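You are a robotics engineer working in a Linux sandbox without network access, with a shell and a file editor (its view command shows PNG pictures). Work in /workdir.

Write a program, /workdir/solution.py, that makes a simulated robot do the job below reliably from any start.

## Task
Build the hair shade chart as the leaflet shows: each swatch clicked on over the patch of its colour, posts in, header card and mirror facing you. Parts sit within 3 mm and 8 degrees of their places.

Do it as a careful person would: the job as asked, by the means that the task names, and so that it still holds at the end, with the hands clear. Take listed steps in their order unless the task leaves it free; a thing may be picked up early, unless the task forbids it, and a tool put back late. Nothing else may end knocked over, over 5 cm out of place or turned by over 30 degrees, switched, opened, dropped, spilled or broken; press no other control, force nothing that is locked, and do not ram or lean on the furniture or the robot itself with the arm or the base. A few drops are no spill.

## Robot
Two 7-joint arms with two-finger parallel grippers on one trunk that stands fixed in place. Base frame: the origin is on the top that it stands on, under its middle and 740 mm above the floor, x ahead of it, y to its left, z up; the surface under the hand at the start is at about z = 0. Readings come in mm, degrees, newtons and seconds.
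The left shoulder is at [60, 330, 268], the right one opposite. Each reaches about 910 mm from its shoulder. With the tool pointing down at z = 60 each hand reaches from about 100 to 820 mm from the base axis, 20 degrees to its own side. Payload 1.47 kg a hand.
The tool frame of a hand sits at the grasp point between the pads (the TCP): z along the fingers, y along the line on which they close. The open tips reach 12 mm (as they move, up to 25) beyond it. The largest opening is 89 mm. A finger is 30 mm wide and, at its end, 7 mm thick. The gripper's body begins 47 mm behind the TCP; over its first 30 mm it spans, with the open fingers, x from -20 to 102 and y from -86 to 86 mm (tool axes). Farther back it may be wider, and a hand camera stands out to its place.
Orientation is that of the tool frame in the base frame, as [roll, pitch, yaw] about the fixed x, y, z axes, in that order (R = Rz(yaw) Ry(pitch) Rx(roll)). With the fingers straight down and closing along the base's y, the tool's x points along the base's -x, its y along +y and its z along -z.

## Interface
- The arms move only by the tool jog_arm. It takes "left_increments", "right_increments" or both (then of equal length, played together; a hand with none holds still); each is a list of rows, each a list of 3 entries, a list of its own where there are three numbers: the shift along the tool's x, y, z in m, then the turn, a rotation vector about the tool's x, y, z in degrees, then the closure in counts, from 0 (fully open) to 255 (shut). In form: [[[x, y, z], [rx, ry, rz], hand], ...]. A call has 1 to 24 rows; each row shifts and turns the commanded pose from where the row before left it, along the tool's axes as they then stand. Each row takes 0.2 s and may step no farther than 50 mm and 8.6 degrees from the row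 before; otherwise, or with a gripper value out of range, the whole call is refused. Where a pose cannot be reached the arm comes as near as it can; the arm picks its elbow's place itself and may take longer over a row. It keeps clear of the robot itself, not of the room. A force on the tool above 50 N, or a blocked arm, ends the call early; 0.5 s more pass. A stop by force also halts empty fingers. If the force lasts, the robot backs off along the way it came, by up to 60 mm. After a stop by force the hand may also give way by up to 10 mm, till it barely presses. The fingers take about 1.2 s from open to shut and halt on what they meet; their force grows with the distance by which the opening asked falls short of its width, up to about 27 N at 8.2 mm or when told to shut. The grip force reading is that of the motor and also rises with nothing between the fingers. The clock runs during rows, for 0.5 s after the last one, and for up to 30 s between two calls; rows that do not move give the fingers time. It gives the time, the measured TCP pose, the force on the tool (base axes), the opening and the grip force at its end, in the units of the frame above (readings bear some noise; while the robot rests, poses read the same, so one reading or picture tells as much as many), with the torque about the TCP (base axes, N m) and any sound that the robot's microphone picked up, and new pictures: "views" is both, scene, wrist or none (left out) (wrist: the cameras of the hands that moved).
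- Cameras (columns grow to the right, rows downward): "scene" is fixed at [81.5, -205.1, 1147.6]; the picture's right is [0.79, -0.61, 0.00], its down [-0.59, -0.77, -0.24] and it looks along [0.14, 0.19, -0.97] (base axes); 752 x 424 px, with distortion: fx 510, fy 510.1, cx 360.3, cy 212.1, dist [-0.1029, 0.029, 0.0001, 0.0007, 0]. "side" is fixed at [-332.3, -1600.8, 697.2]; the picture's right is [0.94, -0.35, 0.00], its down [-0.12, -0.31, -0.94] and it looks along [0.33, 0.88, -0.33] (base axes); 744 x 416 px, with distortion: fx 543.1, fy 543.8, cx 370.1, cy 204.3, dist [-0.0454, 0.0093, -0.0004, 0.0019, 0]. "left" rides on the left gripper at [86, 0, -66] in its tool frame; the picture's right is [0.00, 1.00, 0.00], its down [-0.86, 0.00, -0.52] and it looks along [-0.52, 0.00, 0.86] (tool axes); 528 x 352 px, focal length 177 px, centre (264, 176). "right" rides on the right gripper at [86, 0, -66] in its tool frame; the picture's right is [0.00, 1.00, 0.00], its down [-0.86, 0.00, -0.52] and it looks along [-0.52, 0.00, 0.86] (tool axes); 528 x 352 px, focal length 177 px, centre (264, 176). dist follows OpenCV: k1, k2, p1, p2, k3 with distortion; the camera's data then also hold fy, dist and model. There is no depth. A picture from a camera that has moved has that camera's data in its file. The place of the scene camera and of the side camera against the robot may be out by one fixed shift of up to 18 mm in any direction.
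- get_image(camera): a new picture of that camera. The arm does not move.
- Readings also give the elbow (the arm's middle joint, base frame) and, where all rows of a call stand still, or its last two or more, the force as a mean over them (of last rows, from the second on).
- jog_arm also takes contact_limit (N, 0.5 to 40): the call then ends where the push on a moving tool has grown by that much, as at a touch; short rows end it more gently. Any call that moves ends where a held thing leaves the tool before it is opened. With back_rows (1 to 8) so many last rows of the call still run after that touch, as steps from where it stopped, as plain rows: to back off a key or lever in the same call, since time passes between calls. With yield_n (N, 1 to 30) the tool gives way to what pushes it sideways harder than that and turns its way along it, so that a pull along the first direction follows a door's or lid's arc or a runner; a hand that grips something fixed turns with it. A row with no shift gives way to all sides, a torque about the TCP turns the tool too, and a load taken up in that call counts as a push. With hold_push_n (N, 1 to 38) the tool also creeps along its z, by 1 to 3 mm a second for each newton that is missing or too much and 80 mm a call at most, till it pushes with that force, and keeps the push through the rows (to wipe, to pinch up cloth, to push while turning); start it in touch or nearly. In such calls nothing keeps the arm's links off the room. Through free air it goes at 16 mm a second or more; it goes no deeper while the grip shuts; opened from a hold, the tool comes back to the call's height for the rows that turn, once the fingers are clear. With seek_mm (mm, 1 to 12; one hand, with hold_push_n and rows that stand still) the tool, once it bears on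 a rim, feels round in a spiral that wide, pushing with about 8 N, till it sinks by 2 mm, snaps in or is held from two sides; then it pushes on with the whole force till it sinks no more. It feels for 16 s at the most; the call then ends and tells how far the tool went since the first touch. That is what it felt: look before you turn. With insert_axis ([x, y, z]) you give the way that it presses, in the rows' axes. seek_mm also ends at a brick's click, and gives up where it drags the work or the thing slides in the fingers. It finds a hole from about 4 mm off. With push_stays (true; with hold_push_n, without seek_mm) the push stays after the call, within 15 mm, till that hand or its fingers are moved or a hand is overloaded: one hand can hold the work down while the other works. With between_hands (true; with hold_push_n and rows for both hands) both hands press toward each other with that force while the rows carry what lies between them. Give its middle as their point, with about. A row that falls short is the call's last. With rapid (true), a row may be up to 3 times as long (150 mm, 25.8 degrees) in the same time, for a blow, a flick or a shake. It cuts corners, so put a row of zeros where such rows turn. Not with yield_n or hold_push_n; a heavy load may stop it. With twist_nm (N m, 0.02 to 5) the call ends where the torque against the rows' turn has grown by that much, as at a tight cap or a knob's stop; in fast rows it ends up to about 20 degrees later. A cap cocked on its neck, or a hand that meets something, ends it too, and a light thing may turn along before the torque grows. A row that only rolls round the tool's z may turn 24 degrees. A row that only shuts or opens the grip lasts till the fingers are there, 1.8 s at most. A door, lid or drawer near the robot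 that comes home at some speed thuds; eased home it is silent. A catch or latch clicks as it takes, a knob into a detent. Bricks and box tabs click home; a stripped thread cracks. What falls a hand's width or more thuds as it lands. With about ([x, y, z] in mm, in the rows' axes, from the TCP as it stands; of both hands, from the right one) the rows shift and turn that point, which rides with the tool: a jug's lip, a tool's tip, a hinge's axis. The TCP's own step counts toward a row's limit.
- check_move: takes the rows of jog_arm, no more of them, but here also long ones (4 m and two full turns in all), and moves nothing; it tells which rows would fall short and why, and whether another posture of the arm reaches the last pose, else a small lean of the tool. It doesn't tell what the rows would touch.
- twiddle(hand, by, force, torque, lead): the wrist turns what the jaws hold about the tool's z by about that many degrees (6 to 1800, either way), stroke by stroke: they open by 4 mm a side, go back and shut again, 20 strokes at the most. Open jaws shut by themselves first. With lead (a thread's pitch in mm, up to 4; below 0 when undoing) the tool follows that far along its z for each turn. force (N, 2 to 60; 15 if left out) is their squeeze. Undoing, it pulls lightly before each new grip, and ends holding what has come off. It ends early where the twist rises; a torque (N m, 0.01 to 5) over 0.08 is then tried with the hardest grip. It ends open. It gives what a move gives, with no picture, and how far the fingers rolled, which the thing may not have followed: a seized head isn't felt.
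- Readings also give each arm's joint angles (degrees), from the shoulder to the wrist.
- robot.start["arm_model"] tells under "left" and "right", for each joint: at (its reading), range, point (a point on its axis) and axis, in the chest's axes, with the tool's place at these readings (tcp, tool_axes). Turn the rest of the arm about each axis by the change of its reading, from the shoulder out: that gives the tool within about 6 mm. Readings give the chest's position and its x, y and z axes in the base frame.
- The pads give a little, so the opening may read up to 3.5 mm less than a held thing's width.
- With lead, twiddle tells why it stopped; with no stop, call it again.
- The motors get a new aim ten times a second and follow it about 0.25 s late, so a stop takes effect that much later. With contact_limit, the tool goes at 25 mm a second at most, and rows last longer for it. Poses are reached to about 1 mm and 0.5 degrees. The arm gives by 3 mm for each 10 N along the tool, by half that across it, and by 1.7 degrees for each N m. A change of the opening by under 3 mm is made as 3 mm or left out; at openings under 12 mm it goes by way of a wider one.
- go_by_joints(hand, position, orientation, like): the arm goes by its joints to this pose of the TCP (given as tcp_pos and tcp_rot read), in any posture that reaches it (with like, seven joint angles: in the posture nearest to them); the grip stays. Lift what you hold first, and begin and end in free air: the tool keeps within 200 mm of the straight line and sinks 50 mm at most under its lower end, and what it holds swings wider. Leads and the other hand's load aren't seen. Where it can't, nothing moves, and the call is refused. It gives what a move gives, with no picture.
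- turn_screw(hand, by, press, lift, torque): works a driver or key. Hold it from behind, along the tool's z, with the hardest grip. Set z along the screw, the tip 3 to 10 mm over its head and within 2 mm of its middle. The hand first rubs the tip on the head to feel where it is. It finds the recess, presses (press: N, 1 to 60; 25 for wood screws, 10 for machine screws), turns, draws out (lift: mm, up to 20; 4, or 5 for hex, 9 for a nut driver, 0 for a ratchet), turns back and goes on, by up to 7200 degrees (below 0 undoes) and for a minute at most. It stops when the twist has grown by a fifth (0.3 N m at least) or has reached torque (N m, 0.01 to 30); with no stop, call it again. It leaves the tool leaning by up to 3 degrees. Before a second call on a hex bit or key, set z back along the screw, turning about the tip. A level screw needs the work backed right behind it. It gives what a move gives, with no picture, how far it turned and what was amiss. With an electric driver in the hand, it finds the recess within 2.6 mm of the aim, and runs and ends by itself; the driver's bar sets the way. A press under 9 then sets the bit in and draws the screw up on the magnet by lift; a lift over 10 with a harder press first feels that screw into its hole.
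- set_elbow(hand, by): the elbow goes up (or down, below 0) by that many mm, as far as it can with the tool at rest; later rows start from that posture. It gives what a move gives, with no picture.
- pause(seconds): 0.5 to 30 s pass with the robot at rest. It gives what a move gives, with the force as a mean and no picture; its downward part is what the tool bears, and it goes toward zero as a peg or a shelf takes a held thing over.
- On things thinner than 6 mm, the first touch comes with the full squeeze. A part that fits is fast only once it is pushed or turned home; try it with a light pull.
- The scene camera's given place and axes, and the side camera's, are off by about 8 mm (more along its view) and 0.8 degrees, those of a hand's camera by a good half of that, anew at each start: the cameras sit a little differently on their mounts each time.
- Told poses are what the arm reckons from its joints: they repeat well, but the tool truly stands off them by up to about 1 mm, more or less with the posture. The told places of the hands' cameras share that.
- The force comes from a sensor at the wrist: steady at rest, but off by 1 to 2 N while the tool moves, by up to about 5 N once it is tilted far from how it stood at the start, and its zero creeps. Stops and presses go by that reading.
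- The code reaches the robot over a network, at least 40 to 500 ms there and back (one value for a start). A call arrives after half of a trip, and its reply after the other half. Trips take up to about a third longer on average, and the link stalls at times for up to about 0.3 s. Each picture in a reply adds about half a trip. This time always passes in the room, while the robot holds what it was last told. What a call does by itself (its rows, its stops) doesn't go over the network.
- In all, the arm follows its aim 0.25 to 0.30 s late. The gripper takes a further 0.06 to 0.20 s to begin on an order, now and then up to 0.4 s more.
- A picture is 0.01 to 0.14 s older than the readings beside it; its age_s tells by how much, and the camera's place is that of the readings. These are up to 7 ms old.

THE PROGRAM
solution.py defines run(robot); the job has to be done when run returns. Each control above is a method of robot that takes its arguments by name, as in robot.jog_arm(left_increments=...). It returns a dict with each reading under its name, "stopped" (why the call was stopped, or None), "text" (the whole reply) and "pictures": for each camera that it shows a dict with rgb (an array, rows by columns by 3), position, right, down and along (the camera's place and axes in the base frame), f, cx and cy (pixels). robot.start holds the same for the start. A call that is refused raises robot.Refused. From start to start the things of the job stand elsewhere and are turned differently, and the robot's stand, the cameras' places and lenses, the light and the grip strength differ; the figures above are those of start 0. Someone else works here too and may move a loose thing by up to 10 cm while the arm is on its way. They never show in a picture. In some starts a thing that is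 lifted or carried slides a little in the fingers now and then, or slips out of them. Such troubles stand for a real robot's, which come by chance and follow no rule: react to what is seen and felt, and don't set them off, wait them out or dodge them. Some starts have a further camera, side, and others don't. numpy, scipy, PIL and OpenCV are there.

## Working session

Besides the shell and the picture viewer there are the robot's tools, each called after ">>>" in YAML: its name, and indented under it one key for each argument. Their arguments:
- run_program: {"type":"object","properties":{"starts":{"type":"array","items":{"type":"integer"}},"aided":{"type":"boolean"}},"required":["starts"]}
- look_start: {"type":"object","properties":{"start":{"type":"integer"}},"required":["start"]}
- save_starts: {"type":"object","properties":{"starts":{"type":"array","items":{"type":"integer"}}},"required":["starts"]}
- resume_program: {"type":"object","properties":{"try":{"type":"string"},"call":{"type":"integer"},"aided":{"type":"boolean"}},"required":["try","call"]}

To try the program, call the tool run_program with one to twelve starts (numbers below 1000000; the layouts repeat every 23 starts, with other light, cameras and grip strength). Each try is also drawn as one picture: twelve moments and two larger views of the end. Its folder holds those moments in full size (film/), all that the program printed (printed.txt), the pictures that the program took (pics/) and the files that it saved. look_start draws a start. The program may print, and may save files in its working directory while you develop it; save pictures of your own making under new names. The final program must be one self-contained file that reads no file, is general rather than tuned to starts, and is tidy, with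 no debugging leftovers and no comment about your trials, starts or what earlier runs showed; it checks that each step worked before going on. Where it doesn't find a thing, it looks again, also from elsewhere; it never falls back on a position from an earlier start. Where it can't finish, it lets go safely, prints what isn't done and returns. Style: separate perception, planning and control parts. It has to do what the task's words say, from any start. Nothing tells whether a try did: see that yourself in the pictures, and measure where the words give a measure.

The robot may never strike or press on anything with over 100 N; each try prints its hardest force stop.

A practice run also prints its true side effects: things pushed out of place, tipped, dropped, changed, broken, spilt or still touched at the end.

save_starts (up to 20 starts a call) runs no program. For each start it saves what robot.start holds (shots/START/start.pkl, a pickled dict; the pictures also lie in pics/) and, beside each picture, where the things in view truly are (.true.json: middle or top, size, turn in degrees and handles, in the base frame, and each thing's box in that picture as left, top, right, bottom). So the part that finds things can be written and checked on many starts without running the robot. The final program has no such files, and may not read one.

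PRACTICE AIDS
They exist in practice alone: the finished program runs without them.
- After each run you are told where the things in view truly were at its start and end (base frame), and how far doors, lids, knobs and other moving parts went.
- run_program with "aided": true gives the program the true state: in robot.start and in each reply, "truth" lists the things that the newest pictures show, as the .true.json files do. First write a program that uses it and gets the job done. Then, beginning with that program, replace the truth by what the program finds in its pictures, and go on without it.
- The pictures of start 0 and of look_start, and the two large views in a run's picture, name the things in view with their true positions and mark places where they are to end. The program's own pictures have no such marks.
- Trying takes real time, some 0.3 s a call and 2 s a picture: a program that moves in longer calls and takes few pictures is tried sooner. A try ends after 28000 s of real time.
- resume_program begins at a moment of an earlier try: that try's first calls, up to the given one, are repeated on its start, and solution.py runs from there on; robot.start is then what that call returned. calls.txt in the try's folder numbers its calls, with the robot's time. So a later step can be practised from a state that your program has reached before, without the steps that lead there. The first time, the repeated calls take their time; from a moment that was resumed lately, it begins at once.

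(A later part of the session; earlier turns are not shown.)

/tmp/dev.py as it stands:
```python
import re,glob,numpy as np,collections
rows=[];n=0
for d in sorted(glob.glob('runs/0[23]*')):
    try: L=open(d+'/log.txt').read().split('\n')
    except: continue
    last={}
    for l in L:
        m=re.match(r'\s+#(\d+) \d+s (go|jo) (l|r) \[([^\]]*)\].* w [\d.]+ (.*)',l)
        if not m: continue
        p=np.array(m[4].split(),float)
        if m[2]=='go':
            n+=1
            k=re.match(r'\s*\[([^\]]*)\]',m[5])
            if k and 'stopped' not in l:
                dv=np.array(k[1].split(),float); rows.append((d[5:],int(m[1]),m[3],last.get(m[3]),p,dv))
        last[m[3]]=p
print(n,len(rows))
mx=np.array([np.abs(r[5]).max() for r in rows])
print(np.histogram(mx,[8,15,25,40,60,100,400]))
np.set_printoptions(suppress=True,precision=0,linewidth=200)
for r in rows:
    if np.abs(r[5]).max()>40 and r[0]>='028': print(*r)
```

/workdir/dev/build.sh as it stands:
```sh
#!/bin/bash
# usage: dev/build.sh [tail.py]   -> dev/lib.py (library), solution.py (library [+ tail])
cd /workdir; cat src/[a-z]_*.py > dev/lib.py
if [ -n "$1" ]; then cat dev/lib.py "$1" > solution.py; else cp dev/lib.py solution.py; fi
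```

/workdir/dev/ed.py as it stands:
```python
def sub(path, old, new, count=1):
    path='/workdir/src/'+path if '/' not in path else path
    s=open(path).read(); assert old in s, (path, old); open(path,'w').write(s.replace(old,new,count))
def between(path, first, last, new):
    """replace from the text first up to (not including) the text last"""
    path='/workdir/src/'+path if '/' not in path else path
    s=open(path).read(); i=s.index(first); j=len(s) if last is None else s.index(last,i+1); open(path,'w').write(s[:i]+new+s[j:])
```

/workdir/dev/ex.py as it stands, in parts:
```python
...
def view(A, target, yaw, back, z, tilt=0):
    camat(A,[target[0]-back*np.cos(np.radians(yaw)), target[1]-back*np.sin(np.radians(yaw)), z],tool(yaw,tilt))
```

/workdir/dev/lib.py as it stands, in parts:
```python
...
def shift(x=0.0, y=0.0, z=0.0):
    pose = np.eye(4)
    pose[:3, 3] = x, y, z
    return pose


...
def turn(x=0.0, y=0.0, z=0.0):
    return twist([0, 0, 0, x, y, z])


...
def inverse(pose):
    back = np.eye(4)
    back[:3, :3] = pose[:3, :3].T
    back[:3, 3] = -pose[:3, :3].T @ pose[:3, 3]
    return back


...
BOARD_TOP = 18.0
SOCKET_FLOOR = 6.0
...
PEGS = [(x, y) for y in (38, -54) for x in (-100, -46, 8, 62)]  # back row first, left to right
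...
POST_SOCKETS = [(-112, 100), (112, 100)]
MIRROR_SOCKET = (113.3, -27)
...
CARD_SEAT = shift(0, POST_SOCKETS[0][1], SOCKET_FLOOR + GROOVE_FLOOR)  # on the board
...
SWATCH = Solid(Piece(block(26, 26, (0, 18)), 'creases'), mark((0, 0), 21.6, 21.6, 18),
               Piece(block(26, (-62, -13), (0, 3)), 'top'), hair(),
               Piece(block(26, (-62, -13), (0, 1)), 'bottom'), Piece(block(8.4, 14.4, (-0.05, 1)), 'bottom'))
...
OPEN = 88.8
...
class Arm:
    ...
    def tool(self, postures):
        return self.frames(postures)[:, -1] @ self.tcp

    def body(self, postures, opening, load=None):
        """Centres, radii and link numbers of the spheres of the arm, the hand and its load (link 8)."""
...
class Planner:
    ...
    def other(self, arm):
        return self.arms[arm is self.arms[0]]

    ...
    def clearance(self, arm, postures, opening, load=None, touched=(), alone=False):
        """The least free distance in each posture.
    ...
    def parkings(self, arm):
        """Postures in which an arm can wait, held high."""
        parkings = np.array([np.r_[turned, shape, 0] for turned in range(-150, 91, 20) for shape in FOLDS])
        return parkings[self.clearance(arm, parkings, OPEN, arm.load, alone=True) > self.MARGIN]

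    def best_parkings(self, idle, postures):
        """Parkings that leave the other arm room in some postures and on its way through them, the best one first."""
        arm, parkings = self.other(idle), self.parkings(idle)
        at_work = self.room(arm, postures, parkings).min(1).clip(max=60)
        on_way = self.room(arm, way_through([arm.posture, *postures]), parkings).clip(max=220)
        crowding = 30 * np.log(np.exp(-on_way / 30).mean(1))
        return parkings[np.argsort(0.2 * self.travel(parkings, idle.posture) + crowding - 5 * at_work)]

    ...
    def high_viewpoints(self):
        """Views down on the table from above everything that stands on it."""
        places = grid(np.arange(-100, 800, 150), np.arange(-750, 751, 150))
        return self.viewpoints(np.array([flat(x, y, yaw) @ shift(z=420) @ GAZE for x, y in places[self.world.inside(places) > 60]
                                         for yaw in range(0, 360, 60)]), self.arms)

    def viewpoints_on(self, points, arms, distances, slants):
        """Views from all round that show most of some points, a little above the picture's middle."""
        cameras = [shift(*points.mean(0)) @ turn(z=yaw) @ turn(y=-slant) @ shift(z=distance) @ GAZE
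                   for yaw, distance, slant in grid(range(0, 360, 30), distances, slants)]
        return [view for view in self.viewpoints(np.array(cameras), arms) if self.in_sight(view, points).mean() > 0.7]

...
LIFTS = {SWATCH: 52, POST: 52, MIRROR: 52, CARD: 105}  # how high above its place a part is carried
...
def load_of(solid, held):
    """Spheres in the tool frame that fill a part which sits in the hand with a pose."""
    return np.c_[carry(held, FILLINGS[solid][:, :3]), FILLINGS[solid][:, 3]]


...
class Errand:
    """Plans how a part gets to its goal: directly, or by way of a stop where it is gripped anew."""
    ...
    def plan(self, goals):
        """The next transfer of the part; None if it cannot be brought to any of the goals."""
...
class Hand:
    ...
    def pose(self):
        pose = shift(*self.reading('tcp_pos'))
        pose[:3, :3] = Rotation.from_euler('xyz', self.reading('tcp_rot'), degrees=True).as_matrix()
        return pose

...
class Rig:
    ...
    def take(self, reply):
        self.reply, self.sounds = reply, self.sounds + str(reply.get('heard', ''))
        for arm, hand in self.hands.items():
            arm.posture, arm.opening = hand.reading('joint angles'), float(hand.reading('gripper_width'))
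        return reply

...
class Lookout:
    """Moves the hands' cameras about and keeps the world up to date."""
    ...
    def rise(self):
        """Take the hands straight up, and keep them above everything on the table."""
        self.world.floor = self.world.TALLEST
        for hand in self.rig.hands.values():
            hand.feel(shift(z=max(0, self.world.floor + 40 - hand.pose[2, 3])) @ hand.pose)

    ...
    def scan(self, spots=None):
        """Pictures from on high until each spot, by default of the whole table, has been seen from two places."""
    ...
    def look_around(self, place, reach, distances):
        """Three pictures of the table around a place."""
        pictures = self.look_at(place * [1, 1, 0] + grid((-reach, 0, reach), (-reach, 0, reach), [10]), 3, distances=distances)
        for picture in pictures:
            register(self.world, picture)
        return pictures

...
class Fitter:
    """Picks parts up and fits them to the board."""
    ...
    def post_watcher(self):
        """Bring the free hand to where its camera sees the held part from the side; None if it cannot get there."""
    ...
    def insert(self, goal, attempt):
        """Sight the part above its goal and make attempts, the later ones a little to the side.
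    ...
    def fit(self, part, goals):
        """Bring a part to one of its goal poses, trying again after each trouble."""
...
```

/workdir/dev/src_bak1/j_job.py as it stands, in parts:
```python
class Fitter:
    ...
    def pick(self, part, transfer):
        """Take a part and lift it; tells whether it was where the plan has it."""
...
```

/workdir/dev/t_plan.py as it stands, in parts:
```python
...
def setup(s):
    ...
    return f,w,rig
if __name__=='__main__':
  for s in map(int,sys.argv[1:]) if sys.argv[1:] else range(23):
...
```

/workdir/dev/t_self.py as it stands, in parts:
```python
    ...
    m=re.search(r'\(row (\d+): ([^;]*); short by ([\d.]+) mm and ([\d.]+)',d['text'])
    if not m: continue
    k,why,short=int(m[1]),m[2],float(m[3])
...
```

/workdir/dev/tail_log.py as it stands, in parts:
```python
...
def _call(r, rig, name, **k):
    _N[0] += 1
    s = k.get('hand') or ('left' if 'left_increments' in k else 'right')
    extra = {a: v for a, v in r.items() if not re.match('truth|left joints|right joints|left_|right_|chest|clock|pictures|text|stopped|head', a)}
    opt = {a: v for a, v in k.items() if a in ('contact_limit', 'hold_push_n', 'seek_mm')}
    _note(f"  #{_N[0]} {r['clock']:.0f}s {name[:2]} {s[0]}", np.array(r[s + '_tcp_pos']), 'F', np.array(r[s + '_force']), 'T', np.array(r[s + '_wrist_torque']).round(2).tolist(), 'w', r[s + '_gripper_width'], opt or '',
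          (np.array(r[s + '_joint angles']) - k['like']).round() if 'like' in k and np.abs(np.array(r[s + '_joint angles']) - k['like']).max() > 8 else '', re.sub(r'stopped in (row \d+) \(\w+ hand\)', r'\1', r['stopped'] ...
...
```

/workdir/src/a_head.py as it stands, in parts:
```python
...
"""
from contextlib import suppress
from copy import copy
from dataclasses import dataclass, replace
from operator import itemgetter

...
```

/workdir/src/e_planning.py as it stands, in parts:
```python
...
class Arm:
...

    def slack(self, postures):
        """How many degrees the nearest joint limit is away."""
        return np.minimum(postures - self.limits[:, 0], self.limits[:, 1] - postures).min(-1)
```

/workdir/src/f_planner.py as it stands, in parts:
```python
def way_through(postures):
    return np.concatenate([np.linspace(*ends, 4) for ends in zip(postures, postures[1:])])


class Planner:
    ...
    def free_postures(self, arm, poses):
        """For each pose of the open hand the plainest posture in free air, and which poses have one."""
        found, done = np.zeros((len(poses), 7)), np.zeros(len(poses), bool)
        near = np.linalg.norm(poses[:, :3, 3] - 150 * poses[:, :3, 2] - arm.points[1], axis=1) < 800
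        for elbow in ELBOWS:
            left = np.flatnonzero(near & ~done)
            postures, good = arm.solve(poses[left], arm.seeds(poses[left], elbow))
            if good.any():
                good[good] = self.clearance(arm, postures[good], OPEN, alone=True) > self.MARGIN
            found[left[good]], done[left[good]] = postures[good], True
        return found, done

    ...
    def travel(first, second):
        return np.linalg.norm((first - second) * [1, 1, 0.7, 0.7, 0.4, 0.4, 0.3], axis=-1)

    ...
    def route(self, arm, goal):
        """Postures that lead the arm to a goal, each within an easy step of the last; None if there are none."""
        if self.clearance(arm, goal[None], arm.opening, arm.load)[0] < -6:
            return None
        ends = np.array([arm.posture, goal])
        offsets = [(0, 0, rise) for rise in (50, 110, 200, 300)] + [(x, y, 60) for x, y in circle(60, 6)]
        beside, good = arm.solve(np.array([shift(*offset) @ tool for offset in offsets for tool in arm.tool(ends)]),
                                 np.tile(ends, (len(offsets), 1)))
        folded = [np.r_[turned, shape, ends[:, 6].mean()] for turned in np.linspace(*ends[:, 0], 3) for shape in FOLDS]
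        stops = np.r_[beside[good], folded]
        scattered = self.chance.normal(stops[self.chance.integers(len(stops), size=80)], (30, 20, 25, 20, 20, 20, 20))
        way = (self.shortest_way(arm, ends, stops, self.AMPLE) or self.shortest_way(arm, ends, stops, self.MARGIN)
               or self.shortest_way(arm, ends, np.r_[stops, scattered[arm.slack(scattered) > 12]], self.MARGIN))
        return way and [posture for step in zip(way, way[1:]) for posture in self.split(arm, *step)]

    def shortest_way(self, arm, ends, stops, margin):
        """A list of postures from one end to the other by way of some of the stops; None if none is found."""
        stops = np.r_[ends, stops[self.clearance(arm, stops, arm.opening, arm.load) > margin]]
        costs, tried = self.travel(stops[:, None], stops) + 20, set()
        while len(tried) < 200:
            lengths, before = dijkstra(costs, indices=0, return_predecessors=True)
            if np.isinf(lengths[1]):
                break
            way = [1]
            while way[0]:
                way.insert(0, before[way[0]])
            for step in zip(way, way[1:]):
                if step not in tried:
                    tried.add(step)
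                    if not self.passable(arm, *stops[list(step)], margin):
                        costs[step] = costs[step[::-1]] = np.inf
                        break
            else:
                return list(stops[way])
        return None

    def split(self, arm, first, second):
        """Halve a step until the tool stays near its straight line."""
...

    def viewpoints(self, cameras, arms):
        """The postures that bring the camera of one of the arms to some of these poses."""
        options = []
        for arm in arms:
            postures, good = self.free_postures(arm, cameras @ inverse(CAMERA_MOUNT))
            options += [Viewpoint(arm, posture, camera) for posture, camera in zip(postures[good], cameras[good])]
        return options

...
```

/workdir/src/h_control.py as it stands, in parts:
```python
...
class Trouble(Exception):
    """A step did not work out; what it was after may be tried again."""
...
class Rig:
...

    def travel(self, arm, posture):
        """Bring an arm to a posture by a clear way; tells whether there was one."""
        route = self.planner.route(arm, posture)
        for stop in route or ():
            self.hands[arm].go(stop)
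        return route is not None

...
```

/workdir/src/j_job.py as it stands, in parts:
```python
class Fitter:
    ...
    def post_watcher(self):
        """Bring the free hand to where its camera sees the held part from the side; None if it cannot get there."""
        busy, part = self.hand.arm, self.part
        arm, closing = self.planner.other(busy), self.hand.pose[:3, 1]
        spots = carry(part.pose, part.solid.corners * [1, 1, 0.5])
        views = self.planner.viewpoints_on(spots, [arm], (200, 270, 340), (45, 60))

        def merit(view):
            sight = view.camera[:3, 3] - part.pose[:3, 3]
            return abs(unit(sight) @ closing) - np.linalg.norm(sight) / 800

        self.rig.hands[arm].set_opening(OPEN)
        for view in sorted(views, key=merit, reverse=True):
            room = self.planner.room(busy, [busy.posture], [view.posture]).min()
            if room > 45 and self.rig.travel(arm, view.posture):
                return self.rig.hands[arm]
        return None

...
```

```bash
cd /workdir && cp -r src dev/src_bak6 && cat > dev/t_ways.py <<'E'
"""all motions of a job on the kinematic fake, with looks: statistics of routes"""
from t_plan import *
import random, collections
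from multiprocessing import Pool
def one(s):
    f,w,rig=setup(s); b=w.board.pose; t=time.time(); look=Lookout(rig,w); fit=Fitter(rig,w,look); random.seed(s)
    C=collections.Counter(); fails=[]
    gj=f.go_by_joints
    def go(hand,position,orientation,like):
        C['go']+=1; C['back']+=like[1]<-46.5; C['far back']+=like[1]<-55; return gj(hand,position,orientation,like)
    f.go_by_joints=go
    br=rig.bring
    def bring(arm,*postures,room=60):
        C['bring']+=1; C['goal back']+=postures[0][1]<-46.5; n=C['go']; q=[a.posture for a in rig.planner.arms]
        try: br(arm,*postures,room=room)
        except Trouble:
            C['no way']+=1; fails.append((s,arm.side,q,postures,room,arm.opening,arm.load,[(t.name,t.pose) for t in w.things],w.floor)); raise
        finally: C['long']+=C['go']-n>8
    rig.bring=bring
    look.rise(); look.scan(); w.floor=0
    by=lambda n:[t for t in w.things if t.name==n]
    jobs=[(by(n)[0],[b@shift(*p,BOARD_TOP)]) for n,p in zip(names,PEGS) if by(n)]
    jobs+=[(t,[b@shift(*p,SOCKET_FLOOR)@turn(z=a) for a in (0,180)]) for t,p in zip(by('post'),POST_SOCKETS)]
    jobs+=[(by('card')[0],[b@CARD_SEAT]),(by('mirror')[0],[b@shift(*MIRROR_SOCKET,SOCKET_FLOOR)])]
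    def put(arm,q): rig.take(f.put(arm.side,q)); rig.hands[arm].aim=rig.hands[arm].pose
    def width(arm,x): f.d=dict(f.d); f.d[arm.side+'_gripper_width']=x; rig.take(f.d)
    for part,goals in jobs:
        for leg in range(3):
            if random.random()<.3 or np.abs(part.pose[1,3])<200 and part.pose[0,3]<130:
                for a in rig.hands: width(a,OPEN)
                w.floor=129; n=len(look.look_around(part.pose[:3,3],90,(280,350))); w.floor=0
                C['short look']+=n<3
            tr=Errand(rig.planner,part).plan(goals)
            if tr is None: C['no plan']+=1; break
            done=any(tr.goal is g for g in goals); arm=tr.arm
            try:
                width(arm,tr.grip.opening); rig.bring(arm,*tr.pick.postures[::2],room=100)
                if tr.grip.width:
                    put(arm,tr.pick.postures[-1]); width(arm,tr.grip.width); w.things.remove(part); arm.load=load_of(part.solid,inverse(tr.grip.tool))
                    rig.bring(arm,*tr.place.postures[::-2])
                    if done and (part.solid is not SWATCH or random.random()<.3):
                        fit.hand,fit.part=rig.hands[arm],part; part.pose=shift(z=LIFTS[part.solid])@tr.goal
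                        width(rig.planner.other(arm),OPEN)
                        C['no watcher']+=not fit.post_watcher()
            except Trouble as e: C['no way to work']+=1
            if part not in w.things: w.things.append(part)
            arm.load=None; put(arm,tr.place.postures[0]); width(arm,tr.grip.release)
            part.pose=tr.goal
            if done: break
        part.pose=goals[0]
    C['secs']=round(time.time()-t)
    return s,C,fails
if __name__=='__main__':
    lib.register=lambda *a:None
    cv2.setNumThreads(1); total=collections.Counter(); F=[]
    with Pool(2) as pool:
        for s,C,fails in pool.imap(one,list(map(int,sys.argv[1:])) or range(23)):
            print(s,{k:int(v) for k,v in C.items() if v},flush=True); total+=C; F+=fails
    print({k:int(v) for k,v in total.items()}); pickle.dump(F,open('/tmp/fails.pkl','wb'))
E
dev/build.sh dev/tail_log.py; OMP_NUM_THREADS=1 OPENBLAS_NUM_THREADS=1 timeout 560 python3 dev/t_ways.py
```

```text
0 {'bring': 48, 'goal back': 5, 'go': 101, 'back': 8, 'far back': 3, 'no way': 4, 'secs': 51}
1 {'bring': 52, 'goal back': 7, 'go': 107, 'back': 9, 'far back': 4, 'no way': 2, 'secs': 35}
2 {'bring': 50, 'goal back': 1, 'go': 135, 'back': 2, 'secs': 25}
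3 {'bring': 49, 'goal back': 4, 'go': 95, 'back': 6, 'far back': 1, 'no way': 2, 'secs': 31}
4 {'bring': 63, 'goal back': 5, 'go': 131, 'back': 10, 'far back': 4, 'no way': 3, 'secs': 79}
5 {'bring': 66, 'goal back': 3, 'go': 151, 'back': 8, 'far back': 3, 'secs': 40}
6 {'bring': 48, 'goal back': 3, 'go': 111, 'back': 5, 'far back': 2, 'no way': 3, 'secs': 67}
7 {'bring': 52, 'goal back': 3, 'go': 128, 'back': 8, 'far back': 4, 'no way': 4, 'secs': 74}
8 {'bring': 66, 'goal back': 7, 'go': 126, 'back': 9, 'far back': 5, 'no way': 2, 'secs': 34}
9 {'bring': 60, 'goal back': 5, 'go': 127, 'back': 6, 'far back': 5, 'no way': 3, 'secs': 34}
10 {'bring': 46, 'goal back': 4, 'go': 97, 'back': 8, 'far back': 5, 'secs': 28}
11 {'bring': 50, 'goal back': 3, 'go': 111, 'back': 3, 'far back': 3, 'no way': 2, 'secs': 71}
12 {'bring': 60, 'goal back': 9, 'go': 144, 'back': 19, 'far back': 6, 'no way': 2, 'secs': 44}
13 {'bring': 61, 'goal back': 5, 'go': 122, 'back': 9, 'far back': 2, 'no way': 4, 'secs': 37}
14 {'bring': 58, 'goal back': 4, 'go': 109, 'back': 4, 'far back': 1, 'no way': 2, 'secs': 27}
15 {'bring': 47, 'goal back': 2, 'go': 116, 'back': 3, 'far back': 1, 'no way': 2, 'short look': 1, 'secs': 36}
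16 {'bring': 49, 'goal back': 3, 'go': 92, 'back': 5, 'far back': 2, 'no way': 2, 'secs': 26}
17 {'bring': 53, 'goal back': 5, 'go': 111, 'back': 7, 'far back': 2, 'long': 1, 'no way': 2, 'secs': 38}
18 {'bring': 49, 'goal back': 3, 'go': 102, 'back': 3, 'no way': 2, 'short look': 1, 'secs': 24}
19 {'bring': 59, 'goal back': 9, 'go': 115, 'back': 13, 'far back': 7, 'no way': 3, 'short look': 1, 'secs': 31}
20 {'bring': 55, 'goal back': 3, 'go': 125, 'back': 13, 'far back': 1, 'no way': 2, 'secs': 71}
21 {'bring': 55, 'goal back': 2, 'go': 111, 'back': 5, 'far back': 1, 'no way': 2, 'secs': 28}
22 {'bring': 55, 'goal back': 8, 'go': 122, 'back': 13, 'far back': 8, 'no way': 2, 'secs': 29}
{'bring': 1251, 'goal back': 103, 'go': 2689, 'back': 176, 'far back': 70, 'no way': 50, 'secs': 960, 'short look': 3, 'long': 1}
```

```bash
cd /workdir && cat > dev/t_fails.py <<'E'
from t_plan import *
np.set_printoptions(suppress=True,precision=0,linewidth=220)
F=pickle.load(open('/tmp/fails.pkl','rb')); S={}
for s,side,q,postures,room,opening,load,things,floor in F:
    if s not in S: S[s]=setup(s)
    f,w,rig=S[s]; P=rig.planner; arm=P.arms[side=='right']; idle=P.other(arm); w.floor=floor
    for a,p in zip(P.arms,q): rig.take(f.put(a.side,p))
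    g=postures[0]
    pk=P.best_parkings(idle,postures)
    print(s,side[0],'floor',floor,'goal',g,arm.tool(g[None])[0][:3,3],'alone',P.clearance(arm,g[None],OPEN,alone=True),'room',P.room(arm,postures,pk[:1]).min().round(),pk[0][:2],'from',arm.posture, 'path',P.clearance(arm,np.linspace(arm.posture,g,7),OPEN,alone=True))
E
python3 dev/t_fails.py
```

```text
0 r floor 290.0 goal [ 79.  44.   0.  36.  13. 102. -98.] [119. 300. 336.] alone [15.] room 49.0 [ 70 -40] from [ -2. -24.   0. 122. -12.  88. 119.] path [30. 51. 67. 75. 65. 48. 15.]
0 r floor 290.0 goal [102.  48.   0.  29. -13. 106.  99.] [-19. 300. 336.] alone [14.] room 31.0 [-150  -40] from [-10. -15.   0. 105.   0.  90.   0.] path [ 93. 103. 104.  95.  80.  58.  14.]
0 l floor 290.0 goal [ 79.  44.   0.  36.  13. 102. -98.] [ 119. -300.  336.] alone [15.] room 49.0 [ 70 -40] from [-150.  -40.    0.   90.    0.  100.    0.] path [  80. -105. -123. -123.   57.   84.   15.]
0 l floor 290.0 goal [103.  48.   0.  28. -13. 106.  99.] [ -19. -300.  336.] alone [13.] room 31.0 [-150  -40] from [-150.  -40.    0.   90.    0.  100.    0.] path [  80.  -97. -150. -125.   72.   76.   13.]
1 r floor 290.0 goal [ 79.  44.   0.  37.  13. 102. -98.] [119. 300. 336.] alone [16.] room 49.0 [ 70 -40] from [ -3. -55.   0. 140. -12. 100. 116.] path [ 30.  79. 109. 119. 112.  77.  16.]
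1 r floor 290.0 goal [102.  48.   0.  29. -13. 106.  99.] [-19. 300. 336.] alone [14.] room 31.0 [-150  -40] from [-10. -45.   0. 125.   0. 100.   0.] path [ 69.  99. 116. 118. 105.  79.  14.]
3 l floor 290.0 goal [ 79.  44.   0.  36.  13. 102. -98.] [ 119. -300.  336.] alone [15.] room 49.0 [ 70 -40] from [  4.  -2.   0. 105.  -1.  64.   4.] path [30. 32. 47. 49. 46. 39. 15.]
3 l floor 290.0 goal [102.  48.   0.  29. -13. 106.  99.] [ -19. -300.  336.] alone [13.] room 31.0 [-150  -40] from [ 10. -15.   0. 105.   0.  90.   0.] path [ 93. 103. 104.  96.  80.  43.  13.]
4 l floor 290.0 goal [ 79.  44.   0.  36.  13. 102. -98.] [ 119. -300.  336.] alone [15.] room 33.0 [ 30 -40] from [-25. -18.   0. 118. -13.  81.  97.] path [30. 47. 60. 66. 58. 44. 15.]
4 l floor 290.0 goal [102.  48.   0.  29. -13. 106.  99.] [ -19. -300.  336.] alone [14.] room 31.0 [-150  -40] from [-30. -15.   0. 105.   0.  90.   0.] path [ 93. 103. 104.  96.  80.  58.  14.]
4 l floor 290.0 goal [-14.   1.   0. 102.   4.  64. -15.] [581. 450. 336.] alone [30.] room 420.0 [ 10 -15] from [ 70. -40.   0.  90.   0. 100.   0.] path [ 80.  93. 104. 111. 116.  94.  30.]
6 r floor 290.0 goal [102.  48.   0.  29. -13. 106.  99.] [-19. 300. 336.] alone [14.] room 31.0 [-150  -40] from [ 12.  26. -35.  68.  10. 103. 159.] path [30. 29. 28. 28. 28. 29. 14.]
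6 l floor 290.0 goal [-20. -27.   0. 129.   5.  66. -22.] [431. 450. 336.] alone [30.] room 423.0 [ 10 -15] from [ 70. -40.   0.  90.   0. 100.   0.] path [68. 80. 89. 92. 96. 85. 30.]
6 l floor 290.0 goal [ 12.  26. -35.  68.  10. 103. 159.] [569. 450. 336.] alone [30.] room 419.0 [ 10 -15] from [ 70. -40.   0.  90.   0. 100.   0.] path [ 68. 100. 113. 118. 117.  86.  30.]
7 l floor 290.0 goal [ 79.  44.   0.  36.  13. 102. -98.] [ 119. -300.  336.] alone [15.] room 49.0 [ 70 -40] from [ -72.  -46.    0.  136.   10.   99. -131.] path [ 22.  46. 108. 117. 106.  76.  15.]
7 l floor 290.0 goal [103.  48.   0.  29. -13. 106.  99.] [ -19. -300.  336.] alone [14.] room 31.0 [-150  -40] from [-70. -45.   0. 125.   0. 100.   0.] path [-18.  15. 116. 117. 105.  79.  14.]
7 l floor 290.0 goal [  77.    3.    0.   96.   13.   84. -105.] [ 119. -150.  336.] alone [30.] room 75.0 [ 10 -40] from [ 70. -40.   0.  90.   0. 100.   0.] path [ 74.  94. 105. 112. 117.  90.  30.]
7 l floor 290.0 goal [ 72.   5.  35.  95. -15.  86. 109.] [ -19. -150.  336.] alone [14.] room 69.0 [-150  -40] from [ 70. -40.   0.  90.   0. 100.   0.] path [74. 94. 64. 26. 17. 30. 14.]
8 l floor 290.0 goal [ 79.  44.   0.  36.  13. 102. -98.] [ 119. -300.  336.] alone [16.] room 49.0 [ 70 -40] from [-39. -43.   0. 137. -13.  85.  82.] path [ 30.  70.  97. 108.  95.  67.  16.]
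8 l floor 290.0 goal [103.  48.   0.  28. -13. 106.  99.] [ -19. -300.  336.] alone [13.] room 31.0 [-150  -40] from [-30. -45.   0. 125.   0. 100.   0.] path [ 69.  99. 116. 117. 105.  78.  13.]
9 l floor 290.0 goal [ 79.  44.   0.  36.  13. 102. -98.] [ 119. -300.  336.] alone [15.] room 33.0 [ 30 -40] from [-45. -62.   0. 142. -10. 109. 133.] path [ 25.  71. 103. 118. 113.  85.  15.]
9 l floor 290.0 goal [103.  48.   0.  28. -13. 106.  99.] [ -19. -300.  336.] alone [13.] room 31.0 [-150  -40] from [-50. -45.   0. 125.   0. 100.   0.] path [ 69.  99. 116. 118. 105.  78.  13.]
9 l floor 290.0 goal [97. 10.  0. 90. -8. 70. 40.] [  16. -240.  336.] alone [30.] room 40.0 [-150  -45] from [21.  4.  0. 98. -5. 66. 22.] path [27. 30. 31. 31. 31. 30. 30.]
11 l floor 290.0 goal [ 79.  44.   0.  36.  13. 102. -98.] [ 119. -300.  336.] alone [18.] room 25.0 [ 10 -40] from [-45. -62.   0. 142. -10. 109. 133.] path [ 25.  71. 103. 118. 113.  85.  18.]
11 l floor 290.0 goal [102.  48.   0.  29. -13. 106.  99.] [ -19. -300.  336.] alone [14.] room -16.0 [ 70 -15] from [-50. -45.   0. 125.   0. 100.   0.] path [ 69.  99. 116. 118. 105.  79.  14.]
12 l floor 290.0 goal [ 79.  44.   0.  36.  13. 102. -98.] [ 119. -300.  336.] alone [15.] room 33.0 [ 30 -40] from [-45. -62.   0. 142. -10. 109. 133.] path [ 25.  71. 103. 118. 113.  85.  15.]
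12 l floor 290.0 goal [103.  48.   0.  28. -13. 106.  99.] [ -19. -300.  336.] alone [13.] room 31.0 [-150  -40] from [-50. -45.   0. 125.   0. 100.   0.] path [ 69.  99. 116. 117. 105.  78.  13.]
13 l floor 290.0 goal [ 79.  44.   0.  36.  13. 102. -98.] [ 119. -300.  336.] alone [15.] room 41.0 [ 50 -40] from [-14.   1.   0. 102.   4.  64. -15.] path [30. 40. 45. 47. 44. 39. 15.]
13 l floor 290.0 goal [103.  48.   0.  29. -13. 106.  99.] [ -19. -300.  336.] alone [13.] room 31.0 [-150  -40] from [-10. -15.   0. 105.   0.  90.   0.] path [ 93. 103. 104.  96.  80.  58.  13.]
13 r floor 290.0 goal [ 79.  44.   0.  36.  13. 102. -98.] [119. 300. 336.] alone [15.] room 49.0 [ 70 -40] from [-24. -36.   0. 130.  -5.  98. 156.] path [24. 61. 83. 95. 81. 58. 15.]
13 r floor 290.0 goal [102.  48.   0.  29. -13. 106.  99.] [-19. 300. 336.] alone [14.] room 31.0 [-150  -40] from [-30. -45.   0. 125.   0. 100.   0.] path [ 41.  99. 106. 118. 105.  78.  14.]
14 l floor 290.0 goal [ 79.  44.   0.  36.  13. 102. -98.] [ 119. -300.  336.] alone [15.] room 33.0 [ 30 -40] from [   6.  -45.  -35.  127.  -16.  102. -141.] path [ 30.  88. 115. 118. 108.  80.  15.]
14 l floor 290.0 goal [103.  48.   0.  29. -13. 106.  99.] [ -19. -300.  336.] alone [13.] room 31.0 [-150  -40] from [ 10. -45.   0. 125.   0. 100.   0.] path [ 69.  99. 116. 118. 105.  69.  13.]
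15 r floor 290.0 goal [ 79.  44.   0.  36.  13. 102. -98.] [119. 300. 336.] alone [16.] room 49.0 [ 70 -40] from [-14.   1.   0. 102.   4.  64. -15.] path [16. 39. 45. 47. 44. 39. 16.]
15 r floor 290.0 goal [102.  48.   0.  29. -13. 106.  99.] [-19. 300. 336.] alone [14.] room 31.0 [-150  -40] from [-10. -15.   0. 105.   0.  90.   0.] path [ 71. 103. 104.  96.  80.  58.  14.]
16 r floor 290.0 goal [ 79.  44.   0.  36.  13. 102. -98.] [119. 300. 336.] alone [16.] room 49.0 [ 70 -40] from [ -4. -50.   0. 141. -11.  82.  57.] path [ 30.  78. 109. 119. 107.  75.  16.]
16 r floor 290.0 goal [103.  48.   0.  28. -13. 106.  99.] [-19. 300. 336.] alone [13.] room 31.0 [-150  -40] from [-10. -45.   0. 125.   0. 100.   0.] path [ 69.  99. 116. 118. 105.  78.  13.]
17 l floor 290.0 goal [ 79.  44.   0.  36.  13. 102. -98.] [ 119. -300.  336.] alone [16.] room 48.0 [ 70 -40] from [-14.   1.   0. 102.   4.  64. -15.] path [30. 40. 45. 47. 44. 39. 16.]
17 l floor 290.0 goal [103.  48.   0.  28. -13. 106.  99.] [ -19. -300.  336.] alone [13.] room 31.0 [-150  -40] from [-10. -15.   0. 105.   0.  90.   0.] path [ 93. 103. 104.  96.  80.  58.  13.]
18 l floor 290.0 goal [ 79.  44.   0.  37.  13. 102. -98.] [ 119. -300.  336.] alone [15.] room 33.0 [ 30 -40] from [   6.  -45.  -35.  127.  -16.  102. -141.] path [ 30.  87. 115. 118. 108.  79.  15.]
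18 l floor 290.0 goal [102.  48.   0.  29. -13. 106.  99.] [ -19. -300.  336.] alone [14.] room 31.0 [-150  -40] from [ 10. -45.   0. 125.   0. 100.   0.] path [ 70.  99. 116. 118. 105.  69.  14.]
19 l floor 290.0 goal [  85.   26.    0.   63.    6.  103. -155.] [  84. -210.  336.] alone [30.] room 24.0 [ 30 -40] from [-14.   1.   0. 102.   4.  64. -15.] path [30. 30. 31. 34. 31. 30. 30.]
19 r floor 290.0 goal [ 79.  44.   0.  36.  13. 102. -98.] [119. 300. 336.] alone [16.] room 49.0 [ 70 -40] from [-103.  -45.   35.  126.   20.  105.  164.] path [ 30.  85. 115. 118. 108.  79.  16.]
19 r floor 290.0 goal [102.  48.   0.  29. -13. 106.  99.] [-19. 300. 336.] alone [13.] room 30.0 [-150  -40] from [-110.  -45.    0.  125.    0.  100.    0.] path [ -50. -105.  -43.  118.  105.   79.   13.]
20 r floor 290.0 goal [ 79.  44.   0.  36.  13. 102. -98.] [119. 300. 336.] alone [16.] room 49.0 [ 70 -40] from [   6.  -45.  -35.  127.  -16.  102. -141.] path [ 21.  87. 115. 118. 108.  79.  16.]
20 r floor 290.0 goal [102.  48.   0.  29. -13. 106.  99.] [-19. 300. 336.] alone [14.] room 31.0 [-150  -40] from [ 10. -45.   0. 125.   0. 100.   0.] path [ 69.  99. 116. 118. 105.  69.  14.]
21 l floor 290.0 goal [ 79.  44.   0.  36.  13. 102. -98.] [ 119. -300.  336.] alone [15.] room 33.0 [ 30 -40] from [-39. -43.   0. 137. -13.  85.  82.] path [ 30.  70.  97. 108.  94.  67.  15.]
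21 l floor 290.0 goal [103.  48.   0.  29. -13. 106.  99.] [ -19. -300.  336.] alone [14.] room 31.0 [-150  -40] from [-30. -45.   0. 125.   0. 100.   0.] path [ 69.  99. 116. 118. 105.  79.  14.]
22 l floor 290.0 goal [ 79.  44.   0.  36.  13. 102. -98.] [ 119. -300.  336.] alone [14.] room 33.0 [ 30 -40] from [-10. -45.   0. 125.   0. 100.   0.] path [ 69.  98. 115. 118. 108.  82.  14.]
22 l floor 290.0 goal [103.  48.   0.  29. -13. 106.  99.] [ -19. -300.  336.] alone [14.] room 31.0 [-150  -40] from [-10. -45.   0. 125.   0. 100.   0.] path [ 69.  99. 116. 118. 105.  79.  14.]
```

```bash
cd /workdir && cat >> /tmp/dev.py <<'E'
print()
for r in rows:
    if np.abs(r[5]).max()>15 and r[4][2]<400 and np.abs(r[5][[1,3,4,5]]).max()>3: print(*r)
E
python3 /tmp/dev.py | sed -n '19,80p'
cat > /tmp/proxy.py <<'E'
import sys; sys.path.insert(0,'dev')
from t_plan import *
f,w,rig=setup(0); P=rig.planner; w.floor=129
V=P.high_viewpoints()
for pt in [(85,-153,10),(60,160,10),(150,-230,10)]: V+=P.viewpoints_on(np.array([pt],float),P.arms,(280,350,190),(15,35))
out=[]
for v in V:
    o=P.other(v.arm); c,r,l=v.arm.body(v.posture[None],OPEN)
    d=[(np.linalg.norm(c[0]-o.foot-[0,0,z],axis=1)-r).min() for z in (268,350,420)]
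    if d[0]<260: out.append((*d,P.room(v.arm,[v.posture],P.parkings(o)).min(1).max()))
out=np.array(out); print(len(V),len(out))
for k in range(3):
    print(k,[(t,int((out[:,k]>t).sum()),out[out[:,k]>t,3].min().round()) for t in range(80,220,20)])
E
python3 /tmp/proxy.py
```

```text
366 143
0 [(80, 133, np.float64(25.0)), (100, 103, np.float64(25.0)), (120, 69, np.float64(71.0)), (140, 60, np.float64(72.0)), (160, 46, np.float64(90.0)), (180, 37, np.float64(102.0)), (200, 32, np.float64(117.0))]
1 [(80, 109, np.float64(33.0)), (100, 89, np.float64(48.0)), (120, 68, np.float64(53.0)), (140, 47, np.float64(102.0)), (160, 41, np.float64(117.0)), (180, 33, np.float64(119.0)), (200, 27, np.float64(126.0))]
2 [(80, 117, np.float64(33.0)), (100, 105, np.float64(33.0)), (120, 87, np.float64(33.0)), (140, 54, np.float64(48.0)), (160, 46, np.float64(81.0)), (180, 38, np.float64(119.0)), (200, 25, np.float64(126.0))]
```

```bash
cd /workdir && cat dev/ed.py && cat > /tmp/e1.py <<'E'
import sys; sys.path.insert(0,'dev')
from ed import *
sub('src/a_head.py','from contextlib import suppress','from contextlib import contextmanager, suppress')
sub('src/e_planning.py','''    def slack(self, postures):
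        """How many degrees the nearest joint limit is away."""
        return np.minimum(postures - self.limits[:, 0], self.limits[:, 1] - postures).min(-1)
''','''    def slack(self, postures):
        """How many degrees the nearest joint limit is away."""
        return np.minimum(postures - self.limits[:, 0], self.limits[:, 1] - postures).min(-1)

    def dependable(self, postures):
        """Which postures the robot takes as they are given.  Leaning far back, it may choose an elbow of its own."""
        return (self.slack(postures) > 12) & (postures[:, 1] > -46)

    @contextmanager
    def supposed_at(self, posture):
        actual, self.posture = self.posture, posture
        try:
            yield
        finally:
            self.posture = actual
''')
sub('src/f_planner.py','''                good[good] = self.clearance(arm, postures[good], OPEN, alone=True) > self.MARGIN
''','''                centres, radii, _ = arm.body(postures[good], OPEN)
                from_shoulder = (np.linalg.norm(centres - self.other(arm).points[1], axis=-1) - radii).min(1)
                good[good] = (self.clearance(arm, postures[good], OPEN, alone=True) > self.MARGIN) & (from_shoulder > 120)
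''')
sub('src/f_planner.py','''        """For each pose of the open hand the plainest posture in free air, and which poses have one."""''',
'''        """For each pose of the open hand the plainest posture that leaves the other arm room, and which poses have one."""''')
sub('src/f_planner.py','''        """Postures that lead the arm to a goal, each within an easy step of the last; None if there are none."""''',
'''        """Easy steps (arm, posture) that lead an arm to a goal; None if there are none."""''')
sub('src/f_planner.py','''self.chance.integers(len(stops), size=80)]''','''self.chance.integers(len(stops), size=120)]''')
sub('src/f_planner.py','''np.r_[stops, scattered[arm.slack(scattered) > 12]], self.MARGIN))
        return way and [posture for step in zip(way, way[1:]) for posture in self.split(arm, *step)]''',
'''np.r_[stops, scattered], self.MARGIN))
        return way and [(arm, posture) for step in zip(way, way[1:]) for posture in self.split(arm, *step)]''')
sub('src/f_planner.py','''        stops = np.r_[ends, stops[self.clearance(arm, stops, arm.opening, arm.load) > margin]]''',
'''        stops = np.r_[ends, stops[arm.dependable(stops) & (self.clearance(arm, stops, arm.opening, arm.load) > margin)]]''')
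sub('src/f_planner.py','''    def viewpoints(self, cameras, arms):''','''    def ways_to_park(self, arm, parkings):
        """The parkings that an arm can reach, each with the steps that take it there."""
        for parking in parkings:
            steps = [] if self.travel(parking, arm.posture) < 8 else self.route(arm, parking)
            if steps is not None:
                yield parking if steps else arm.posture, steps

    def moves(self, arm, postures, room):
        """Steps that bring an arm to the first of some postures with room around all of them; None if there are none.

        If need be the other arm is parked, and before that this one, where it hems the other in.
        """
        idle = self.other(arm)
        now, on_way, at_work = (self.room(arm, way, [idle.posture]).min()
                                for way in ([arm.posture], way_through([arm.posture, postures[0]]), postures))
        steps = at_work >= room and on_way >= min(now - 5, room) and self.route(arm, postures[0])
        if steps:
            return steps
        asides = list(self.best_parkings(arm, [idle.posture])[:2])
        for aside, first in self.ways_to_park(arm, asides + [arm.posture] if now < 90 else [arm.posture] + asides):
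            with arm.supposed_at(aside):
                for parking, second in self.ways_to_park(idle, [*self.best_parkings(idle, postures)[:4], idle.posture]):
                    with idle.supposed_at(parking):
                        steps = self.route(arm, postures[0])
                    if steps:
                        return first + second + steps
        return None

    def viewpoints(self, cameras, arms):''')
between('src/h_control.py','''    def travel(self, arm, posture):''',None,'''    def travel(self, plan):
        """Take the steps that a function plans, planning anew where the robot strays; tells whether there was a way."""
        for _ in range(4):
            steps = plan()
            if not steps:
                break
            for done, (arm, posture) in enumerate(steps, 1):
                self.hands[arm].go(posture)
                if done == len(steps):
                    return True
                if self.planner.travel(posture, arm.posture) > 20:
                    break
        return False

    def bring(self, arm, *postures, room=60):
        """Bring an arm to the first of some postures, with room around all of them."""
        if not self.travel(partial(self.planner.moves, arm, postures, room)):
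            raise Trouble(f'there is no clear way for the {arm.side} arm')
''') if False else None
s=open('src/h_control.py').read(); i=s.index('    def travel(self, arm, posture):')
open('src/h_control.py','w').write(s[:i]+'''    def travel(self, plan):
        """Take the steps that a function plans, planning anew where the robot strays; tells whether there was a way."""
        for _ in range(4):
            steps = plan()
            if not steps:
                break
            for done, (arm, posture) in enumerate(steps, 1):
                self.hands[arm].go(posture)
                if done == len(steps):
                    return True
                if self.planner.travel(posture, arm.posture) > 20:
                    break
        return False

    def bring(self, arm, *postures, room=60):
        """Bring an arm to the first of some postures, with room around all of them."""
        if not self.travel(partial(self.planner.moves, arm, postures, room)):
            raise Trouble(f'there is no clear way for the {arm.side} arm')
''')
sub('src/a_head.py','from operator import itemgetter','from functools import partial\nfrom operator import itemgetter')
sub('src/j_job.py','self.rig.travel(arm, view.posture)','self.rig.travel(partial(self.planner.route, arm, view.posture))')
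E
python3 /tmp/e1.py && grep -n "rig.travel\|\.park(\|\.route(" src/*.py dev/tail_*.py; dev/build.sh dev/tail_log.py; OMP_NUM_THREADS=1 OPENBLAS_NUM_THREADS=1 timeout 560 python3 dev/t_ways.py
```

```text
def sub(path, old, new, count=1):
    path='/workdir/src/'+path if '/' not in path else path
    s=open(path).read(); assert old in s, (path, old); open(path,'w').write(s.replace(old,new,count))
def between(path, first, last, new):
    """replace from the text first up to (not including) the text last"""
    path='/workdir/src/'+path if '/' not in path else path
    s=open(path).read(); i=s.index(first); j=len(s) if last is None else s.index(last,i+1); open(path,'w').write(s[:i]+new+s[j:])
src/f_planner.py:138:            steps = [] if self.travel(parking, arm.posture) < 8 else self.route(arm, parking)
src/f_planner.py:150:        steps = at_work >= room and on_way >= min(now - 5, room) and self.route(arm, postures[0])
src/f_planner.py:158:                        steps = self.route(arm, postures[0])
src/j_job.py:117:            if room > 45 and self.rig.travel(partial(self.planner.route, arm, view.posture)):
dev/tail_joints.py:22:        rig.travel(idle, np.r_[-90, FOLDS[1], 0] * 1.0)
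dev/tail_slip.py:20:        self.rig.travel(hand.arm, between)
dev/tail_x.py:14:            rig.travel(arm, np.array([0, -15, 0, 105, 0, 90, 0.]))
dev/tail_x.py:15:            print(rig.travel(idle, np.array([j1, j2, 0, 105 if j2 == -15 else 90, 0, 90, 0.])), idle.posture)
dev/tail_x.py:24:                    if not rig.travel(arm, q[0]): continue
0 {'bring': 44, 'goal back': 5, 'go': 90, 'back': 6, 'far back': 1, 'secs': 18}
1 {'bring': 50, 'goal back': 7, 'go': 103, 'back': 8, 'far back': 3, 'secs': 17}
2 {'bring': 50, 'goal back': 2, 'go': 128, 'back': 2, 'far back': 1, 'secs': 20}
3 {'bring': 47, 'goal back': 4, 'go': 90, 'back': 6, 'far back': 1, 'secs': 18}
4 {'bring': 60, 'goal back': 8, 'go': 111, 'back': 10, 'far back': 6, 'secs': 27}
5 {'bring': 66, 'goal back': 6, 'go': 153, 'back': 9, 'far back': 5, 'secs': 82}
6 {'bring': 45, 'goal back': 3, 'go': 106, 'back': 5, 'far back': 2, 'secs': 25}
7 {'bring': 48, 'goal back': 4, 'go': 119, 'back': 7, 'far back': 2, 'secs': 29}
8 {'bring': 64, 'goal back': 7, 'go': 123, 'back': 8, 'far back': 4, 'secs': 21}
9 {'bring': 57, 'goal back': 8, 'go': 122, 'back': 9, 'far back': 8, 'secs': 24}
10 {'bring': 46, 'goal back': 5, 'go': 95, 'back': 7, 'far back': 4, 'secs': 30}
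11 {'bring': 48, 'goal back': 3, 'go': 105, 'back': 3, 'far back': 3, 'secs': 60}
12 {'bring': 58, 'goal back': 9, 'go': 130, 'back': 12, 'far back': 5, 'secs': 31}
13 {'bring': 57, 'goal back': 5, 'go': 107, 'back': 6, 'far back': 2, 'secs': 17}
14 {'bring': 56, 'goal back': 4, 'go': 99, 'back': 4, 'far back': 1, 'secs': 18}
15 {'bring': 45, 'goal back': 2, 'go': 107, 'back': 2, 'short look': 1, 'secs': 27}
16 {'bring': 47, 'goal back': 3, 'go': 87, 'back': 4, 'far back': 1, 'secs': 17}
17 {'bring': 51, 'goal back': 6, 'go': 102, 'back': 7, 'far back': 3, 'secs': 29}
18 {'bring': 47, 'goal back': 3, 'go': 98, 'back': 3, 'short look': 1, 'secs': 16}
19 {'bring': 56, 'goal back': 10, 'go': 105, 'back': 13, 'far back': 6, 'short look': 1, 'secs': 18}
20 {'bring': 53, 'goal back': 5, 'go': 121, 'back': 9, 'far back': 2, 'secs': 66}
21 {'bring': 53, 'goal back': 6, 'go': 108, 'back': 8, 'far back': 2, 'secs': 19}
22 {'bring': 53, 'goal back': 8, 'go': 114, 'back': 10, 'far back': 7, 'secs': 21}
{'bring': 1201, 'goal back': 123, 'go': 2523, 'back': 158, 'far back': 69, 'secs': 650, 'short look': 3}
```

```bash
cd /workdir && cat dev/drops.py; cat > /tmp/slips.py <<'E'
import re,glob,numpy as np
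seen=set(); n=0
for d in sorted(glob.glob('runs/0[123]*')):
    try: L=open(d+'/log.txt').read()
    except: continue
    if 'DEV' in L or 'PLAN header' not in L: continue
    n+=1; part=None; t0=None; k=0
    for l in L.split('\n'):
        m=re.match(r'PLAN (\w+ ?\w*)',l)
        if m: part=m[1]; t0=None; k+=1
        m=re.match(r'\s+#(\d+) (\d+)s (go|jo) (l|r) \[([^\]]*)\].* w ([\d.]+) (.*)',l)
        if not m: continue
        if t0 is None and 'sameness' in prev: t0=int(m[2]); p0=np.array(m[5].split(),float); n0=int(m[1])
        if 'left the tool' in l and t0:
            p=np.array(m[5].split(),float)
            print(d[5:],part,'plan',k,m[3],'after',int(m[2])-t0,'s',int(m[1])-n0,'calls; rise',(p-p0)[2].round(),'away',np.linalg.norm((p-p0)[:2]).round(),p)
        prev=l
        continue
    
print(n)
E
sed -i 's/        if not m: continue/        if not m:\n            prev=l; continue/; s/n+=1; part=None/n+=1; prev=""; part=None/' /tmp/slips.py; python3 /tmp/slips.py
```

```text
from cases import *
import os
def drops(pattern='030_*'):
    for d in sorted(glob.glob(f'/workdir/runs/{pattern}')):
        if not os.path.exists(d+'/drop.pkl'): continue
        c=pickle.load(open(d+'/drop.pkl','rb')); A=pickle.load(open(d+'/pictures.pkl','rb'))
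        w=World(); w.things=[unpack(t) for t in c['things']]; w.board=w.things[0]; w.outline=c['outline']; w.floor=0
        w.table_sides=ConvexHull(w.outline).equations; w.walls=ConvexHull(np.r_[w.outline,[(-450,-560),(-450,560)]]).equations
        yield dict(id=d.split('start')[1],world=w,lost=unpack(c['lost']),args=A[c['first']:])
if __name__=='__main__':
    ims=[]
    for c in drops():
        if c['id'] in ('120','130','122','131'): continue
        m=carry(c['world'].board.pose@CARD_SEAT,CARD.middle)
        for i in (0,3,4,5):
            p=Picture(*c['args'][i]); u,v=p.project(m[None])[0]
            im=cv2.getRectSubPix(((p.rgb[:,:,::-1]/255)**.7*255).astype(np.uint8),(200,130),(float(u),float(v))); im=cv2.resize(im,(340,221),interpolation=cv2.INTER_CUBIC)
            cv2.putText(im,c['id'],(3,15),0,.5,(0,255,255)); ims.append(im)
    grid_image(ims,4,'/tmp/s.png')
032_start120 swatch for plan 4 go after 4 s 2 calls; rise 75.0 away 439.0 [428.8 142.3 103.9]
032_start132 post  plan 10 go after 4 s 2 calls; rise 97.0 away 320.0 [ 446.9 -213.2  183.8]
032_start132 header card plan 15 go after 4 s 2 calls; rise 130.0 away 191.0 [476.9 118.8 214.9]
036_start137 swatch for plan 1 go after 7 s 3 calls; rise 70.0 away 349.0 [321.6 240.1 101. ]
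036_start139 post  plan 11 go after 6 s 2 calls; rise 60.0 away 216.0 [ 441.1 -150.1  146.9]
036_start140 swatch for plan 4 go after 3 s 2 calls; rise 198.0 away 444.0 [312.7  53.3 226.5]
036_start140 swatch for plan 7 go after 8 s 3 calls; rise 69.0 away 307.0 [369.3 247.5 101.2]
036_start141 swatch for plan 7 jo after 1 s 1 calls; rise 53.0 away 1.0 [156.3 241.7  85.2]
036_start141 header card plan 14 jo after 1 s 1 calls; rise 72.0 away 0.0 [414.3 309.5 156.8]
036_start143 swatch for plan 7 jo after 5 s 3 calls; rise 14.0 away 93.0 [275.9 399.6  46.6]
68
```

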